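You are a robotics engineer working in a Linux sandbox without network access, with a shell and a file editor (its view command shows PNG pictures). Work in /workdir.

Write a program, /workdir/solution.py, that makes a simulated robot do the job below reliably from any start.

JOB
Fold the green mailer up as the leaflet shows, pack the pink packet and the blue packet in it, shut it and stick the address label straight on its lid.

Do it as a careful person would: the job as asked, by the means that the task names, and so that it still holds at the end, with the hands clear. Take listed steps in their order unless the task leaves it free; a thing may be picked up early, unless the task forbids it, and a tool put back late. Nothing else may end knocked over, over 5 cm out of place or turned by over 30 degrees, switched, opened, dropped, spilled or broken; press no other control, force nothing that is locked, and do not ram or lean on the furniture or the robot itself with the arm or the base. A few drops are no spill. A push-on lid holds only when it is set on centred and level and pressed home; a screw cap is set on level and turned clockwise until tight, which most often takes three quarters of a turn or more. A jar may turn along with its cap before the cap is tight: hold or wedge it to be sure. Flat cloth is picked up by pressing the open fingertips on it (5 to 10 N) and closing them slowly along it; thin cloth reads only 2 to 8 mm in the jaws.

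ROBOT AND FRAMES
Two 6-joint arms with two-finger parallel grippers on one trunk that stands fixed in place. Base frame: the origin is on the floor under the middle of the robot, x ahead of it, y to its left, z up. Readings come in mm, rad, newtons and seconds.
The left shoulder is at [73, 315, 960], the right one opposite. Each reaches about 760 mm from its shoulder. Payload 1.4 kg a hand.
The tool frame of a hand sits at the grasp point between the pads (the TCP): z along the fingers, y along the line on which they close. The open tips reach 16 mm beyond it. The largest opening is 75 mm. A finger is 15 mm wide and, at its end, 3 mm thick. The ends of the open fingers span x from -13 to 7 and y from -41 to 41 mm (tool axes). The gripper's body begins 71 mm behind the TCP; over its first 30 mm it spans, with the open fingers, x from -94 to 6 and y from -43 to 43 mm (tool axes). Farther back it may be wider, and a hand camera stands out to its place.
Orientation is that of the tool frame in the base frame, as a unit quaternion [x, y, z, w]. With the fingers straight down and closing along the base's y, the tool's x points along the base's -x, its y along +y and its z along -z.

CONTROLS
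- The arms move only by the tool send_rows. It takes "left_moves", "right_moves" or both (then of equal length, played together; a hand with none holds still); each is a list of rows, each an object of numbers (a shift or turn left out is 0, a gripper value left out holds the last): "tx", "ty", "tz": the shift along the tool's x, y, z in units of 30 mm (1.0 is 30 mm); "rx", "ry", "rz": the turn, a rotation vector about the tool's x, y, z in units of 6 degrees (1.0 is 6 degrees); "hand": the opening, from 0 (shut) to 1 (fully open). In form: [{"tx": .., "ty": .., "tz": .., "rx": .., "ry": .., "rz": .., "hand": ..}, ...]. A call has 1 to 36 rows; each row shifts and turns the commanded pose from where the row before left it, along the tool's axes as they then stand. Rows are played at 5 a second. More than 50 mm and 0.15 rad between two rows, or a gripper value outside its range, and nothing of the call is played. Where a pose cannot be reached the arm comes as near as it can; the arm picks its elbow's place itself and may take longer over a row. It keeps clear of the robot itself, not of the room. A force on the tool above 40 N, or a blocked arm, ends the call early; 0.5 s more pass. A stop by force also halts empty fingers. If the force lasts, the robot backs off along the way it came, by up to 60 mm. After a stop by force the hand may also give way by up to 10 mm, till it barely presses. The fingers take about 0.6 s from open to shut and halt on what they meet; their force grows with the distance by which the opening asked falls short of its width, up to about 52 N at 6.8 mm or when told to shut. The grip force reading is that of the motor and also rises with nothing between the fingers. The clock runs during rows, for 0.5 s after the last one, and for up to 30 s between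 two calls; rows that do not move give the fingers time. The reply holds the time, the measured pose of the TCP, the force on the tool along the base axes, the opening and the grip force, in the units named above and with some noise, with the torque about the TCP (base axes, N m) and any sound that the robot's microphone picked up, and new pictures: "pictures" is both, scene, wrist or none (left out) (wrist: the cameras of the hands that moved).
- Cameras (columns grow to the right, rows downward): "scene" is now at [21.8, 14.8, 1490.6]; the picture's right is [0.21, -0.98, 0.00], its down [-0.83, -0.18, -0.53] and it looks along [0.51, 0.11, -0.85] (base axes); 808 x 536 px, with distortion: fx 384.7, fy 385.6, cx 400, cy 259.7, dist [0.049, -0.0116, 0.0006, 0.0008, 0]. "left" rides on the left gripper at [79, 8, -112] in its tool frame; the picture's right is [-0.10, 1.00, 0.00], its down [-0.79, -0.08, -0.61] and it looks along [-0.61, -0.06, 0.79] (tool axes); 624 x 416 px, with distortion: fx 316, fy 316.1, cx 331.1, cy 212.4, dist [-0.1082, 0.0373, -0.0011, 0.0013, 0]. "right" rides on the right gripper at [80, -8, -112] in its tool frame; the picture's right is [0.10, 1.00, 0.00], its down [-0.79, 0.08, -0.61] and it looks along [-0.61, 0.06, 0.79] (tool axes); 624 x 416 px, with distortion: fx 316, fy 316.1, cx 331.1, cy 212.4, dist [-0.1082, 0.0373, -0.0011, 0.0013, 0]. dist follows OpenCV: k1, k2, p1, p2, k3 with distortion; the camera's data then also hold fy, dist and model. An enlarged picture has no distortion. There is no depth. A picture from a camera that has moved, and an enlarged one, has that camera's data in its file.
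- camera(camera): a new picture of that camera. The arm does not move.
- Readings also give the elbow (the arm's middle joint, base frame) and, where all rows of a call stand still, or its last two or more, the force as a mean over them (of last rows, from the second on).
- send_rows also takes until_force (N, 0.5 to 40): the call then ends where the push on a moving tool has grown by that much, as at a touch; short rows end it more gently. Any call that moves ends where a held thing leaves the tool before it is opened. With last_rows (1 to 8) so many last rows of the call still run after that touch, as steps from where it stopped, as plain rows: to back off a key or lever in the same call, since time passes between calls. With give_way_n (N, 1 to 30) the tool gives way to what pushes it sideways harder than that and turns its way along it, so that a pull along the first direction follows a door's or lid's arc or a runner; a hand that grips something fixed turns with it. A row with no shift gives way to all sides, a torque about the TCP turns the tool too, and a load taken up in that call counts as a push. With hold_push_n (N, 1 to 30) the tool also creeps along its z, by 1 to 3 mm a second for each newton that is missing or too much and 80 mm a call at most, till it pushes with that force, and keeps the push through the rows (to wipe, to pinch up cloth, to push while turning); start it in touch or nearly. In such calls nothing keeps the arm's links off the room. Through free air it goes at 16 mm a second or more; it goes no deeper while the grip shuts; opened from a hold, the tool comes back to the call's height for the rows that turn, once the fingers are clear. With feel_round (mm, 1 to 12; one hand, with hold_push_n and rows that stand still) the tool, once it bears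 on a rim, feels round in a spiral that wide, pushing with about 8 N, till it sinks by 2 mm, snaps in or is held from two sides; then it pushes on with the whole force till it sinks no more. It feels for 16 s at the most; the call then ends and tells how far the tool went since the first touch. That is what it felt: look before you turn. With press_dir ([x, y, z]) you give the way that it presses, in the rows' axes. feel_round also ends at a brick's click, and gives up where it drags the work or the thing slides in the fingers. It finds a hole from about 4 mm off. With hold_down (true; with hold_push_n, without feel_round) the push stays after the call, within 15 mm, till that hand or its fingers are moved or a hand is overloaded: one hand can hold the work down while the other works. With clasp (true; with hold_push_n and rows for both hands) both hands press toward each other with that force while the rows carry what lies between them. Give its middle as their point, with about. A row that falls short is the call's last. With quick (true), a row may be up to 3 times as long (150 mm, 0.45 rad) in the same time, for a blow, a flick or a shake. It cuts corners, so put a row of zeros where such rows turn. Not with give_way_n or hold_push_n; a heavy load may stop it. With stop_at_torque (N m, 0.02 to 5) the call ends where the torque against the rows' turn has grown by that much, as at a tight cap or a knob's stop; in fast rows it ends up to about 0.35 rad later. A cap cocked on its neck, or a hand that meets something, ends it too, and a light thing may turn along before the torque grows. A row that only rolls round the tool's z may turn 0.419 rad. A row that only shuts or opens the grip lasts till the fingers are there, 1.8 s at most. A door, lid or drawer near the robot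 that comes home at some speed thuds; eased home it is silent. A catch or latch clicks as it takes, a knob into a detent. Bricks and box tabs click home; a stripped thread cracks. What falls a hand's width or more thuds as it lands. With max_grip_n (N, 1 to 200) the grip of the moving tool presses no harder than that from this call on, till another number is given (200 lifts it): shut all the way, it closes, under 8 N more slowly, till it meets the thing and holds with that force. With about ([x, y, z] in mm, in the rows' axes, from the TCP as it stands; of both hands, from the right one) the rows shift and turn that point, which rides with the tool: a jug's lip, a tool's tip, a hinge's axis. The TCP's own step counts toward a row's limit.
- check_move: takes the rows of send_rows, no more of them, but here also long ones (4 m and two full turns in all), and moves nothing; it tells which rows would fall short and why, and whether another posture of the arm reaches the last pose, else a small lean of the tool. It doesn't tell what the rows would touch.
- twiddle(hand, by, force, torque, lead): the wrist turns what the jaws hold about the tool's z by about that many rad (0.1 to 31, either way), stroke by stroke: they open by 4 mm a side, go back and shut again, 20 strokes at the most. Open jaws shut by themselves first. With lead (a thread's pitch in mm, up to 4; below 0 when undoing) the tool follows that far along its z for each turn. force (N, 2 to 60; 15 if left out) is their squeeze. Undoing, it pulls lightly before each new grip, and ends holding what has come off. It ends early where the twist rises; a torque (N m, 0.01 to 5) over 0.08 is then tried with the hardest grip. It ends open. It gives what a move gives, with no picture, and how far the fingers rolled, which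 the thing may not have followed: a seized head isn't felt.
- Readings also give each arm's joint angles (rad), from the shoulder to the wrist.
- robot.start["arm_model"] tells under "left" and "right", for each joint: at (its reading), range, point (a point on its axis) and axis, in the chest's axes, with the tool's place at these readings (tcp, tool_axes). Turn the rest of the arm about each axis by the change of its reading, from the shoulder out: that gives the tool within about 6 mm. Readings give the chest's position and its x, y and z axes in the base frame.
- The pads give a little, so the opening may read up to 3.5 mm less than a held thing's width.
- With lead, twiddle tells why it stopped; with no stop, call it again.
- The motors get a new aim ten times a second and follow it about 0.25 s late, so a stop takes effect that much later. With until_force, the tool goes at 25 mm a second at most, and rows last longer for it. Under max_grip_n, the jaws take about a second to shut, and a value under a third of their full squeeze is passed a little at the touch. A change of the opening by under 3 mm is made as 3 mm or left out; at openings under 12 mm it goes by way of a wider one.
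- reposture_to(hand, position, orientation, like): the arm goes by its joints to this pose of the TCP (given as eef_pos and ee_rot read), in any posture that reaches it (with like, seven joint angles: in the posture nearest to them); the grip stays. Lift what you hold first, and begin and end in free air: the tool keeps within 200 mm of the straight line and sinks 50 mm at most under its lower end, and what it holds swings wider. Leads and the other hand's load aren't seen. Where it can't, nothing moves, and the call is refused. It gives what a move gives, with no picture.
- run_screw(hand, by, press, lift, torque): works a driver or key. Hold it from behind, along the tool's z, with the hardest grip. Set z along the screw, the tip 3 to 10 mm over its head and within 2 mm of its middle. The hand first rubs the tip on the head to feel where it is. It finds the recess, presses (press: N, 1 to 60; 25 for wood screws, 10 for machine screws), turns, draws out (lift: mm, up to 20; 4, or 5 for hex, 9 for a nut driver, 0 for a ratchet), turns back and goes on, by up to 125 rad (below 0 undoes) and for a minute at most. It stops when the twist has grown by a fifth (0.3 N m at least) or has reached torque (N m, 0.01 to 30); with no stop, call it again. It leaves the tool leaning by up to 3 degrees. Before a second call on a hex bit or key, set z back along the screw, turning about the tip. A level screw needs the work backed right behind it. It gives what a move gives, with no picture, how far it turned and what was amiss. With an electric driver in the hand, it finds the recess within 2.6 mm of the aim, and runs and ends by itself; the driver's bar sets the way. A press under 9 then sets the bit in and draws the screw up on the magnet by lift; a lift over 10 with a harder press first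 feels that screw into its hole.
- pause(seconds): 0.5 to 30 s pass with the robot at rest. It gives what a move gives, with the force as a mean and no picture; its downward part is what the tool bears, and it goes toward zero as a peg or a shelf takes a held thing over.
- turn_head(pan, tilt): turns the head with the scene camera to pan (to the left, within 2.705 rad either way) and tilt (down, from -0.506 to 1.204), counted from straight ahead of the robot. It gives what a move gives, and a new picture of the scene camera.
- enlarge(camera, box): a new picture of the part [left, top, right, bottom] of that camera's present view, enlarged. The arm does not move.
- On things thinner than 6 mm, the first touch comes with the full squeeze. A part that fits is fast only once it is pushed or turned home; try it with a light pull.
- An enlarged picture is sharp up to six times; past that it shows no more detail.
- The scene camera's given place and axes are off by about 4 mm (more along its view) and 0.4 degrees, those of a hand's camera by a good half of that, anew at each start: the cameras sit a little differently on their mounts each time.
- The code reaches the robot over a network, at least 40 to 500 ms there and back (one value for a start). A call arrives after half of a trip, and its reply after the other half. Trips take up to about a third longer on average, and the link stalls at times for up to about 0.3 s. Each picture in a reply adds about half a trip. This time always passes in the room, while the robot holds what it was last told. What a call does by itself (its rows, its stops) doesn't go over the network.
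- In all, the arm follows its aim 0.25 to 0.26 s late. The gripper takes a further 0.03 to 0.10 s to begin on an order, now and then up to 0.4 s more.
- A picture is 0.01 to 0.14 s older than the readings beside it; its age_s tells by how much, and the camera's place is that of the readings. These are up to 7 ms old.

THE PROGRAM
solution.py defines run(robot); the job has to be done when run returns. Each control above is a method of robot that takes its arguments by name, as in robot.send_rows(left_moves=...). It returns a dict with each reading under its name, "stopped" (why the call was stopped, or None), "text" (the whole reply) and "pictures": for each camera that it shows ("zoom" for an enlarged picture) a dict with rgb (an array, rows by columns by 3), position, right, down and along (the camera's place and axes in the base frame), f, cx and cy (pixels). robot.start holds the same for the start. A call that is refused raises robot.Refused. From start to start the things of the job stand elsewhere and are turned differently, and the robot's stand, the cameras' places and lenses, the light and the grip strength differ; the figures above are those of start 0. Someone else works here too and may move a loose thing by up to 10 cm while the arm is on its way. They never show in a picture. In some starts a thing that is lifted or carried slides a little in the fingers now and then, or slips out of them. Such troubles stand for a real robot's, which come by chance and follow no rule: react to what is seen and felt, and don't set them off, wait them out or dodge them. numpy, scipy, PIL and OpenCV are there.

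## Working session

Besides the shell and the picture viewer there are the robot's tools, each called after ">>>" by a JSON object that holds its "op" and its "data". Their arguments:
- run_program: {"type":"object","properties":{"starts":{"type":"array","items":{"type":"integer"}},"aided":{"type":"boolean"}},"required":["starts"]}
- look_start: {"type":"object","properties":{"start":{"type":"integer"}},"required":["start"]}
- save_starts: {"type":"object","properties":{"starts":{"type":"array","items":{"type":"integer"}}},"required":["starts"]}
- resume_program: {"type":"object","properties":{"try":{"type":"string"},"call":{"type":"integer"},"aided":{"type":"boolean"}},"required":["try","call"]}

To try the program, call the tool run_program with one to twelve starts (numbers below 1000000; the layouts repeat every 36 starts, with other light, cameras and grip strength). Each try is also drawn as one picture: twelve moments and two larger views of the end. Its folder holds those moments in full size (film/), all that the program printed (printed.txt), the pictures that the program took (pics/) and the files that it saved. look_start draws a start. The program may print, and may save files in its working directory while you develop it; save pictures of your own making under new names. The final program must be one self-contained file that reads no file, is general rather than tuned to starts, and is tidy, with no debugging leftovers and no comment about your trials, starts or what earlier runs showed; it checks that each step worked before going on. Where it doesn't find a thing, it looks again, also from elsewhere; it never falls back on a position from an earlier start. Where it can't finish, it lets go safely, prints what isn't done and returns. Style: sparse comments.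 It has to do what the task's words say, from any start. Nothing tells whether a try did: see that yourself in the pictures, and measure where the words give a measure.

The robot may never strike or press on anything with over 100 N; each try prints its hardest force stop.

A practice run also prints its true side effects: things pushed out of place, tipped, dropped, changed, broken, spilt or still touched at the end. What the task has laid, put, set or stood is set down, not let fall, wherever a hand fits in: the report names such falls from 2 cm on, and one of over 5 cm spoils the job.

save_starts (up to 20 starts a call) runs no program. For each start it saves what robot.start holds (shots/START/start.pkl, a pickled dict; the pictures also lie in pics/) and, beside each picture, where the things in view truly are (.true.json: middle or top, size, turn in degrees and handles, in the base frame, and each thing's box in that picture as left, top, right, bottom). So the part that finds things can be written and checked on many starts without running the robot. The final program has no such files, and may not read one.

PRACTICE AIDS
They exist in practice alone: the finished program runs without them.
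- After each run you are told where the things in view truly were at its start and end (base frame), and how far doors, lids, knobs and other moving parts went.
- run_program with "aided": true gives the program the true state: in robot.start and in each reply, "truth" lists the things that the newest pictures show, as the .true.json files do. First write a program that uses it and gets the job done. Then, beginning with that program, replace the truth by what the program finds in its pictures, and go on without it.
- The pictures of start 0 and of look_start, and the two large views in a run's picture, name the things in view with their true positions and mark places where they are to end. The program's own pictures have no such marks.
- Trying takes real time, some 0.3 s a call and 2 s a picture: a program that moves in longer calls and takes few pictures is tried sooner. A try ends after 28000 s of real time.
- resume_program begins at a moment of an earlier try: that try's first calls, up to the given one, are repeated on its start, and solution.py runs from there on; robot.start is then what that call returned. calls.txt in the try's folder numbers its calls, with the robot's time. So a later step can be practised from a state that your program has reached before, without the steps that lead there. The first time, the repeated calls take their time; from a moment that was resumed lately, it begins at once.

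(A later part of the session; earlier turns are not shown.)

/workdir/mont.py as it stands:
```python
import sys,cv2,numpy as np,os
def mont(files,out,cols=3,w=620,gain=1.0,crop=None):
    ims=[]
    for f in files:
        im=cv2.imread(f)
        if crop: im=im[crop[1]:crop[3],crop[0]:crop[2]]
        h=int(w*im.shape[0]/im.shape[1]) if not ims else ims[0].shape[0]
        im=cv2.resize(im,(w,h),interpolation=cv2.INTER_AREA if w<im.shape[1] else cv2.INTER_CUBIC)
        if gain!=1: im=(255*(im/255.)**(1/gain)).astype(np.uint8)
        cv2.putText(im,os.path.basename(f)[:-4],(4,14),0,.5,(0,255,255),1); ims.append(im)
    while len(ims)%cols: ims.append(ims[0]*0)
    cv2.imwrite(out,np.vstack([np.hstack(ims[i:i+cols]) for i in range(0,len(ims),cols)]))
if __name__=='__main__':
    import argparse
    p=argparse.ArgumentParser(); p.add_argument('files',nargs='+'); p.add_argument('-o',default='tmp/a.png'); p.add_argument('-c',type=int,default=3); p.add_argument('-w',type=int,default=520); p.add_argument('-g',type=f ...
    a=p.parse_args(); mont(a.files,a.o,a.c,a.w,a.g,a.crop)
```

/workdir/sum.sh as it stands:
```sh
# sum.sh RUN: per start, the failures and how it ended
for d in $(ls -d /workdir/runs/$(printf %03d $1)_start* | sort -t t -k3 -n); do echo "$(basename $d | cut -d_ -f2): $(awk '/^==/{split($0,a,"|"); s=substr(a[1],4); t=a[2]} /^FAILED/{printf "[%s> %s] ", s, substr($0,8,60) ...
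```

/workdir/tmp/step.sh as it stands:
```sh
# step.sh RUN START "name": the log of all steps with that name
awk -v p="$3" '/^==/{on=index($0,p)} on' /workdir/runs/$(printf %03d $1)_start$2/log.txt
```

```bash
cd /workdir; sh sum.sh 91 | cut -c1-700
```

```text
start37: [8 fold the right back ear > there is no room to fold an ear] DONE t 1406.8 real 2607 cpu 97 @26 rub the label down  call 713 t 1365.4 real 2557 cpu 97
start38: [1 lay the blank out > the pink packet is not in the fingers] [2 lay the blank out > there is no room to carry the pink packet] DONE t 1446.9 real 2745 cpu 98 @26 rub the label down  call 763 t 1415.8 real 2705 cpu 98
start39: [1 lay the blank out > the blue packet was moved] [5 raise the back wall > the left hand did not get hold of the card] [6 fold the left back ear > there is no room to fold an ear] [7 fold the left back ear > there is no room to fold an ear] [8 fold the left back ear > there is no room to fold an ear] [9 fold the left back ear > there is no room to fold an ear] [10 fold the left back ear > there is no room to fold an ear] GAVE UP five tries to fold the left back @10 fold the left back ear  call 316 t 633.5 real 1195 cpu 88
start41: [1 lay the blank out > the blank does not slide into place] [13 lock the right side > there is no room to roll a side wall] [14 lock the right side > a hand was stopped] [15 lock the right side > a hand is blocked] [16 lock the right side > the card does not follow the hand] [29 take the label > the label was moved] DONE t 2073.7 real 3384 cpu 194 @32 rub the label down  call 959 t 2040.2 real 3345 cpu 193
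start42: [22 take the label > the label does not come off the feeder] DONE t 1630.0 real 2868 cpu 110 @25 rub the label down  call 845 t 1588.3 real 2824 cpu 109
start45: [11 lock the right side > a side wall does not close] [22 fold the left wing in > the mailer was moved] DONE t 1735.7 real 3179 cpu 167 @28 rub the label down  call 871 t 1699.6 real 3132 cpu 167
start46: DONE t 1711.9 real 2939 cpu 130 @24 rub the label down  call 830 t 1670.2 real 2888 cpu 129
start62: [15 pack the blue packet > the blue packet was moved] DONE t 1511.9 real 2836 cpu 95 @25 rub the label down  call 755 t 1466.2 real 2777 cpu 94
start63: [1 lay the blank out > the blue packet was moved] [2 lay the blank out > the blank does not slide into place] [26 take the label > the label was moved] [27 take the label > the label was moved] [28 take the label > the label was moved] [29 take the label > the label was moved] [30 take the label > the label was moved] GAVE UP five tries to take the label hav @30 take the label  call 957 t 2180.7 real 3386 cpu 140
start65: [1 lay the blank out > the pink packet was moved] [12 lock the right side > the card does not follow the hand] DONE t 1684.3 real 2925 cpu 105 @26 rub the label down  call 816 t 1638.7 real 2868 cpu 104
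start66: [21 take the label > the label was moved] [22 take the label > the label was moved] [23 take the label > the label was moved] [24 take the label > the label was moved] [25 take the label > the label was moved] GAVE UP five tries to take the label hav @25 take the label  call 791 t 1653.1 real 2946 cpu 114
start83: [4 raise the back wall > a hand was stopped] [5 raise the back wall > the mailer is not to be seen] [6 fold the left back ear > the mailer was moved] [7 raise the back wall > the left arm was stopped on its way] [8 raise the back wall > the left arm was stopped on its way] [9 raise the back wall > the left hand did not get hold of the card] GAVE UP five tries to raise the back wal @9 raise the back wall  call 350 t 725.9 real 1414 cpu 100
```

```bash
cd /workdir && for s in 63 66 41 42; do sh tmp/step.sh 91 $s "take the label" | head -$([ $s = 42 ] && echo 16 || echo 6) | cut -c1-150; done; grep -h "label at" runs/091_*/log.txt | awk '{print $9}' | tr '\n' ' '
```

```text
== 26 take the label | call 904 t 2025.3 real 3231 cpu 118
  find s193 label [387, -373, 815] -124 1.22 true [389, -369, 815] -124
  elsewhere stick the label on -0.0 10.0 [37. 74.  3.]
  course [(60, [[439, -97, -85], [448, -10, -86], [457, 77, -87]])]
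  plan slide the blank [0, 1, 17, 9, -6, 17, -7, 3] {}
  glance s194 185 14 [375, -189, 740] -84 true [377, -186, 741] -83 Lw=103(90) Rw=101(90)
== 21 take the label | call 759 t 1579.1 real 2866 cpu 99
  find s146 label [520, -278, 815] -130 1.21 true [523, -282, 815] -130
  plan stick the label on [1, 25, 32, 49, 47, 27, 104] {'commands': (3, 3)}
  find s147 label at [496, -254, 815] -111 -0.00 true [523, -282, 815] -130
FAILED the label was moved
* s148 failed [375, -201, 741] -78 Lw=103 Rw=94 open [0.0, 45.5]
== 29 take the label | call 914 t 1956.0 real 3219 cpu 184
  find s186 label [403, -252, 815] -109 1.22 true [395, -252, 815] -110
  plan stick the label on [1, 8, 43, 49, 32, 30, 101] {}
  find s187 label at [407, -277, 815] -91 0.26 true [395, -252, 815] -110
FAILED the label was moved
* s188 failed [387, -32, 741] -77 Rt=87 Rw=94 open [0.0, 56.6]
== 22 take the label | call 783 t 1487.9 real 2660 cpu 106
  find s145 label [535, -280, 815] -58 1.19 true [540, -277, 815] -57
  plan stick the label on [-1, 18, 20, 47, 36, 3, 75] {}
  find s146 label at [535, -282, 815] -58 0.91 true [540, -277, 815] -57
* s147 around [375, -186, 741] -78 Rw=94 open [0.0, 34.0]
* s148 peeled [375, -186, 741] -78 Rw=94 open [0.0, 0.0]
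  peel [-4.  2.  9.] [ 1. -1. -1.]
* s149 peeled [375, -186, 741] -78 Rw=94 open [0.0, 0.0]
  peel [-2. -3. 11.] [ 2. -0. -2.]
* s150 peeled [375, -186, 741] -78 Rw=94 open [0.0, 0.0]
  peel [-4. -0.  9.] [ 3. -1. -3.]
FAILED the label does not come off the feeder
* s151 failed [375, -186, 741] -78 Rw=94 open [0.0, 34.3]
  look s152 276 17 [370, -189, 740] -78 true [375, -186, 741] -78 Rw=94(90)
== 23 take the label | call 809 t 1526.2 real 2716 cpu 107
  find s153 label [535, -280, 815] -58 1.20 true [540, -277, 815] -58
0.91 0.00 0.93 0.90 -0.79 0.93 0.26 0.80 0.01 0.93 0.91 0.92 -0.79 0.92 0.84 -0.00 0.93 0.93 0.00 0.93 0.91 -0.34 0.92 0.00 0.00 0.20 -0.00 0.00 0.92 0.00 0.92 -0.00 0.05 -0.00 0.05 0.04 
```

```bash
cd /workdir && sh tmp/step.sh 91 63 "take the label" | grep "plan stick\|label at" | head -4 | cut -c1-150;  sh tmp/step.sh 91 42 "take the label" | tail -8 | cut -c1-150; grep -h "  peel\|plan stick" runs/09[01]_*/log.txt | grep -B1 peel | grep -v "^--" | awk '/plan/{printf "\n%s%s%s ", $6,$7,$8} /peel/{printf "%s ", $0}' | sed 's/  peel//g; s/ \+/ /g' | cut -c1-110; python3 mont.py runs/091_start66/s147_find.jpg runs/091_start42/s147_around.jpg runs/091_start42/s148_peeled.jpg runs/091_start42/s150_peeled.jpg -c 2 -w 480
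```

```text
  plan stick the label on [1, 14, 25, 37, 34, 20, 107] {}
  find s200 label at [399, -349, 815] -105 0.00 true [389, -369, 815] -124
  plan stick the label on [1, 14, 26, 37, 33, 20, 107] {}
  find s204 label at [404, -349, 815] -105 0.00 true [389, -369, 815] -124
  look s152 276 17 [370, -189, 740] -78 true [375, -186, 741] -78 Rw=94(90)
== 23 take the label | call 809 t 1526.2 real 2716 cpu 107
  find s153 label [535, -280, 815] -58 1.20 true [540, -277, 815] -58
  plan stick the label on [-1, 18, 20, 47, 37, 8, 78] {}
  find s154 label at [535, -282, 815] -58 0.92 true [540, -277, 815] -58
* s155 around [375, -186, 741] -78 Rw=94 open [0.0, 34.0]
* s156 peeled [375, -186, 741] -78 Rw=94 open [0.0, 0.0]
  peel [ 2. -2. -1.] [-2.  1.  2.]

[-1,19,31, [ 0. -1. 1.] [ 2. -0. -1.] 
[-1,30,40, [-2. 1. -2.] [-0. 1. -0.] 
[-1,27,35, [-0. 0. -0.] [ 0. -0. -1.] 
[-1,23,24, [0. 0. 1.] [ 0. -1. -2.] 
[-1,18,24, [-0. -2. 1.] [ 0. -0. -1.] 
[-1,-1,15, [ 2. -1. 1.] [ 0. -0. -0.] 
[1,-2,31, [1. 2. 1.] [-2. -0. 1.] 
[-1,18,20, [-4. 2. 9.] [ 1. -1. -1.] [-2. -3. 11.] [ 2. -0. -2.] [-4. -0. 9.] [ 3. -1. -3.] 
[-1,18,20, [ 2. -2. -1.] [-2. 1. 2.] 
[-1,17,41, [1. 1. 1.] [-2. -0. -0.] 
[-1,19,26, [1. 1. 1.] [ 1. -2. -1.] 
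[-1,7,17, [ 1. -0. -1.] [-1. -1. 1.] 
[-1,10,21, [ 1. -2. 0.] [-0. 1. 1.] 
```

View /workdir/tmp/a.png

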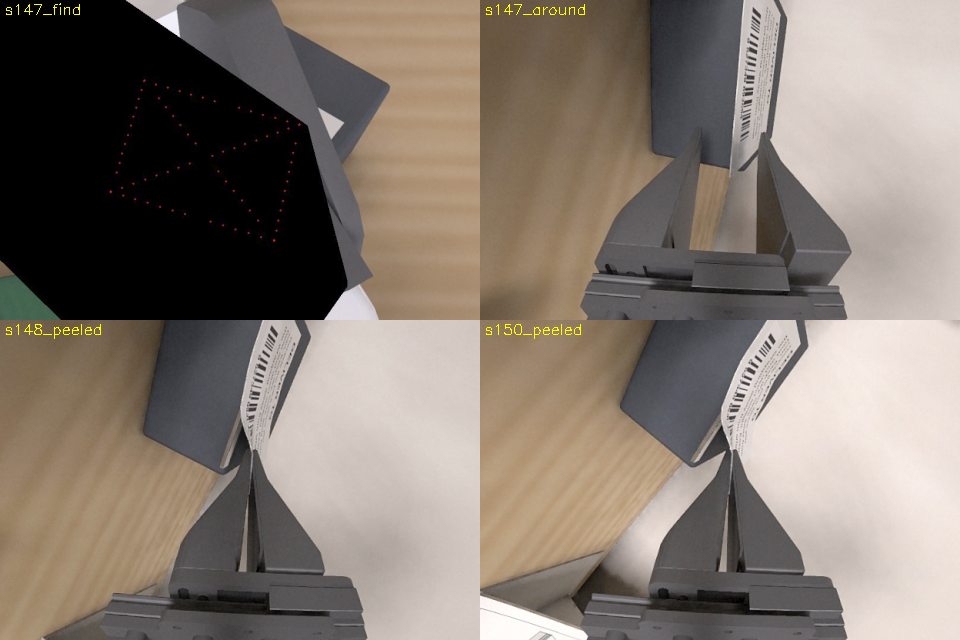

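```bash
cd /workdir && wc -l src/*.py && sh sum.sh 91
```

```text
   195 src/arrange.py
    80 src/blank.py
     5 src/cal25.py
   348 src/core.py
    74 src/dev.py
    79 src/dev2.py
   102 src/dev3.py
    15 src/e1.py
    44 src/e10.py
    23 src/e11.py
    52 src/e12.py
    20 src/e2.py
    22 src/e3.py
    29 src/e4.py
    57 src/e5.py
    13 src/e6.py
    35 src/e7.py
    18 src/e8.py
    23 src/e9.py
    82 src/ex.py
    14 src/f1.py
   332 src/fold.py
    21 src/g1.py
     6 src/g2.py
    30 src/g3.py
    21 src/h1.py
    20 src/h2.py
    20 src/k1.py
   110 src/label.py
   194 src/lid.py
    77 src/main.py
   181 src/mover.py
    97 src/pack.py
   102 src/plan.py
    63 src/shape.py
   244 src/sight.py
   223 src/survey.py
    39 src/t0.py
     1 src/x1.py
    19 src/x2.py
  3130 total
start37: [8 fold the right back ear > there is no room to fold an ear] DONE t 1406.8 real 2607 cpu 97 @26 rub the label down  call 713 t 1365.4 real 2557 cpu 97
start38: [1 lay the blank out > the pink packet is not in the fingers] [2 lay the blank out > there is no room to carry the pink packet] DONE t 1446.9 real 2745 cpu 98 @26 rub the label down  call 763 t 1415.8 real 2705 cpu 98
start39: [1 lay the blank out > the blue packet was moved] [5 raise the back wall > the left hand did not get hold of the card] [6 fold the left back ear > there is no room to fold an ear] [7 fold the left back ear > there is no room to fold an ear] [8 fold the left back ear > there is no room to fold an ear] [9 fold the left back ear > there is no room to fold an ear] [10 fold the left back ear > there is no room to fold an ear] GAVE UP five tries to fold the left back @10 fold the left back ear  call 316 t 633.5 real 1195 cpu 88
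start41: [1 lay the blank out > the blank does not slide into place] [13 lock the right side > there is no room to roll a side wall] [14 lock the right side > a hand was stopped] [15 lock the right side > a hand is blocked] [16 lock the right side > the card does not follow the hand] [29 take the label > the label was moved] DONE t 2073.7 real 3384 cpu 194 @32 rub the label down  call 959 t 2040.2 real 3345 cpu 193
start42: [22 take the label > the label does not come off the feeder] DONE t 1630.0 real 2868 cpu 110 @25 rub the label down  call 845 t 1588.3 real 2824 cpu 109
start45: [11 lock the right side > a side wall does not close] [22 fold the left wing in > the mailer was moved] DONE t 1735.7 real 3179 cpu 167 @28 rub the label down  call 871 t 1699.6 real 3132 cpu 167
start46: DONE t 1711.9 real 2939 cpu 130 @24 rub the label down  call 830 t 1670.2 real 2888 cpu 129
start62: [15 pack the blue packet > the blue packet was moved] DONE t 1511.9 real 2836 cpu 95 @25 rub the label down  call 755 t 1466.2 real 2777 cpu 94
start63: [1 lay the blank out > the blue packet was moved] [2 lay the blank out > the blank does not slide into place] [26 take the label > the label was moved] [27 take the label > the label was moved] [28 take the label > the label was moved] [29 take the label > the label was moved] [30 take the label > the label was moved] GAVE UP five tries to take the label hav @30 take the label  call 957 t 2180.7 real 3386 cpu 140
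start65: [1 lay the blank out > the pink packet was moved] [12 lock the right side > the card does not follow the hand] DONE t 1684.3 real 2925 cpu 105 @26 rub the label down  call 816 t 1638.7 real 2868 cpu 104
start66: [21 take the label > the label was moved] [22 take the label > the label was moved] [23 take the label > the label was moved] [24 take the label > the label was moved] [25 take the label > the label was moved] GAVE UP five tries to take the label hav @25 take the label  call 791 t 1653.1 real 2946 cpu 114
start83: [4 raise the back wall > a hand was stopped] [5 raise the back wall > the mailer is not to be seen] [6 fold the left back ear > the mailer was moved] [7 raise the back wall > the left arm was stopped on its way] [8 raise the back wall > the left arm was stopped on its way] [9 raise the back wall > the left hand did not get hold of the card] GAVE UP five tries to raise the back wal @9 raise the back wall  call 350 t 725.9 real 1414 cpu 100
```

```bash
cd /workdir && cat src/label.py src/main.py
```

```text
LABEL_SPOT = np.array([18.0, 1.5, 64.0])
LAYING = [(24, 23, 50), *PIN[1:]]


def label_grip(label, dip, camera, slant, droop=0.0):
    """Fingers on the label's near corner, bending it up by `dip`; the rest of it slopes by `droop`."""
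    near = tipped([0, 46, 0], [-1, 0, 0], droop) @ tipped([0, -15, 0], [-1, 0, 0], dip - droop)
    return Touch(label @ near @ shifted(gripping(-33 * camera, -32, 90 - camera * slant, camera), -CARD / 2 * UP))


class Labeller(Closer):
    label_hold = None
    label_laid = label_rubbed = False

    def rubbing(self, u, v, *lean):
        return Touch(self.place @ posed(leaning(*lean, -1), LABEL_SPOT + [u, v, 2]), force=-7 * UP, near=25)

    def laying(self, camera, slant, dip, *pin):
        laid = label_grip(self.place @ frame(None, LABEL_SPOT), dip, camera, slant)._replace(on=("lid", "tuck", "front"))
        return [self.stage({self.right: backed(laid, d, opening=12), self.left: self.rubbing(0, 5, *pin)})
                for d in (NONE, -35 * self.place[:3, 1] + 15 * UP)] + [self.stage({self.right: backed(laid, 90 * UP)})]

    def take_label(self):
        """Pinch the label's free corner, roll it off its backing and lift it."""
        right, label = self.right, self.find("label")

        def peeling(roll, lift, camera, slant, dip):
            move = label @ shifted(tipped([-camera * 17, 0, 0], [0, camera, 0], roll), [camera * lift / 5.4, 0, lift]) @ inverse(label)
            return {right: carried(label_grip(label, dip, camera, slant), move)}

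        def stages(camera, slant, dip, *lay):
            around = label_grip(label, dip, camera, slant)._replace(opening=18 + dip)
            hands = {right: around}, {right: backed(around, -25 * label[:3, 1])}, peeling(16, 55, camera, slant, dip)
            return [*map(self.stage, hands), *self.laying(camera, slant, *lay)]

        def still_there():
            seen = self.label_at(label)
            if seen is None or gap(seen, label)[0] > 8:
                raise Failed("the label was moved")

        self.furnish("label")
        camera, slant, dip, *_ = self.prepare("stick the label on", stages, [(30, -30, 55), (8, 6, 50), *LAYING], ways=[(-1,), (1,)])
        self.furnish()
        taken = label_grip(label, dip, camera, slant)
        self.approach(right, backed(taken, NONE, opening=14 + dip), -25 * label[:3, 1], still_there)
        self.snap("around", "right")
        for roll in (16, 22, 30):
            self.glide({right: taken}, *[peeling(roll, lift, camera, slant, dip) for lift in (0, 16)], rows=5, max_grip_n=200)
            self.settle(right, tries=2)
            self.snap("peeled", "right")
            self.noted("peel", right.miss(), right.force)
            if right.miss()[2] < 8:
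                break
        else:
            self.glide({right: taken})
            self.leave(right, -40 * label[:3, 1], 14 + dip)
            raise Failed("the label does not come off the feeder")
        self.label_hold = camera, slant
        with suppress(Failed):
            self.glide(peeling(roll, 55, camera, slant, dip), step=6)
            self.glide({right: label_grip(shifted(label, 90 * UP), dip, camera, slant, dip)})

    def lay_label(self):
        """Set the label's far edge on the lid, lower the rest, and hold it down while the fingers come away."""
        left, right = self.arms
        dip, *pin = self.plan("lay the label", partial(self.laying, *self.label_hold), LAYING)

        def over(height, droop=dip):
            return {right: label_grip(self.place @ frame(None, LABEL_SPOT + height * UP), dip, *self.label_hold, droop)}

        self.travel(right, over(60)[right], 60)
        if self.label_at(self.loose["label"]) is not None:
            self.label_hold = None
            raise Failed("the label stayed on the feeder")
        self.glance()
        self.glide(over(20))
        self.settle(right)
        self.snap("over")
        self.glide(*[over(0, droop) for droop in np.linspace(dip, 1, 7)], step=3)
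        self.settle(right)
        self.snap("laid")
        self.press({left: self.rubbing(0, 5, *pin)})
        self.label_laid = True
        del self.loose["label"]
        self.leave(right, -35 * self.place[:3, 1] + 15 * UP, 12)
        self.snap("freed")
        self.rest(right)
        self.leave(left, 30 * UP)

    def label_at(self, guess):
        view, clues = self.view_round(guess[None, :3, 3], 100), label_clues(self.wood)[:1]
        pose, score = match(view, clues, guess, np.arange(-20, 20, 0.5), 24, 1.5)
        self.noted("find", "label at", view, pose, score)
        return pose if score > 0.5 else None

    def rub_label(self):
        spot = self.place @ frame(None, LABEL_SPOT)
        label = self.label_at(spot)
        if label is None:
            raise Failed("the label is not on the lid")
        off = inverse(spot) @ label
        dabs = apply(off, [(u, v, 0) for u in (-33, 0, 33) for v in (-31, 0, 31)])[:, :2]
        lean = self.prepare("rub the label down", lambda *s: [self.stage({self.left: self.rubbing(*dab, *s)}) for dab in dabs[::2]], PIN[1:])
        touches = [self.rubbing(*dab, *lean) for dab in dabs]
        self.travel(self.left, backed(touches[0], 30 * UP))
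        self.glide(*[{self.left: t} for dab in touches for t in (backed(dab, 10 * UP), backed(dab, NONE), dab, dab, backed(dab, 10 * UP))], rows=2)
        self.label_rubbed = True
        self.noted("label", off[:3, 3], heading(off))
        if abs(heading(off)) > 5:
            print(f"The label is {abs(heading(off)):.0f} degrees askew.")
SIDES = {1: "right", -1: "left"}


class Worker(Labeller):
    def __init__(self, robot):
        super().__init__(robot)
        self.tries = Counter()

    def remaining(self):
        """The steps still to be done, each with its name and the creases that it works on, or None if the next follows at once."""
        angles = self.angles
        if not self.sightings:
            yield "find the things", self.calibrate, []
        if len(self.contacts) < 2:
            yield "lay the blank out", self.lay_out, []
        if angles["front"] < 12.5 - 1.5 * self.tries["lift the front wall"]:
            yield "lift the front wall", self.lift_front, ["front"]
        for wall, action in (("front", self.raise_front), ("back", self.raise_back)):
            if angles[wall] < (76 if angles["back"] < 40 else 66) and max(angles[wall + " ear", side] for side in SIDES) < 40:
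                yield f"raise the {wall} wall", action, [wall, (wall + " ear", 1), (wall + " ear", -1)]
        for side in (-1, 1):
            for wall in ("back", "front"):
                if angles[wall + " ear", side] < 65 and angles["outer", side] < 15:
                    yield f"fold the {SIDES[side]} {wall} ear", partial(self.fold_ear, wall, side), [(wall + " ear", side)]
        for side in (1, -1):
            if angles["outer", side] < 12:
                yield f"bend the {SIDES[side]} side up", partial(self.rock, side), [("outer", side)]
            if angles["back"] < 86 - 3 * self.tries["stand the back wall up"]:
                yield "stand the back wall up", self.stand_back, []
            if not self.locked(side):
                yield f"lock the {SIDES[side]} side", partial(self.roll_side, side), [(part, side) for part in ("outer", "top", "inner")]
        for colour in PACKETS:
            if colour not in self.packed:
                yield f"pack the {colour} packet", partial(self.pack, colour), []
        if angles["lid"] < 61:
            for name, flap, side in (("right wing", ("wing", 1), 1), ("left wing", ("wing", -1), -1), ("tuck flap", "tuck", -1)):
                if angles[flap] < 40 and angles["lid"] < 3 and not self.wings_in:
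                    yield f"crease the {name}", partial(self.crease, flap, side), [flap]
            for side in SIDES:
                if side not in self.wings_in:
                    yield f"fold the {SIDES[side]} wing in", partial(self.flatten_wing, side), ["lid"]
            yield "tuck the lid in", self.shut_lid, ["lid", "tuck"]
        if angles["lid"] < 90:
            yield "press the lid shut", self.press_lid, ["lid"]
        if not self.label_hold:
            yield "take the label", self.take_label, None
        if not self.label_laid:
            yield "stick the label on", self.lay_label, []
        if not self.label_rubbed:
            yield "rub the label down", self.rub_label, []

    def work(self):
        while step := next(self.remaining(), None):
            name, action, creases = step
            self.tries[name] += 1
            if self.tries[name] > 5:
                raise Failed(f"five tries to {name} have failed")
            self.noted("step", name)
            try:
                action()
                if creases is None:
                    continue
                self.rest()
            except (Failed, self.robot.Refused) as failure:
                print(f"Could not {name}: {failure}.")
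                self.noted("failed", failure)
                self.withdraw(*self.arms)
            self.look(*creases or [])


def run(robot):
    worker = Worker(robot)
    try:
        worker.work()
    except (Failed, robot.Refused) as failure:
        worker.withdraw(*worker.arms)
        print(f"Stopped, as {failure}. Not done: {', '.join(name for name, _, _ in worker.remaining())}.")
```

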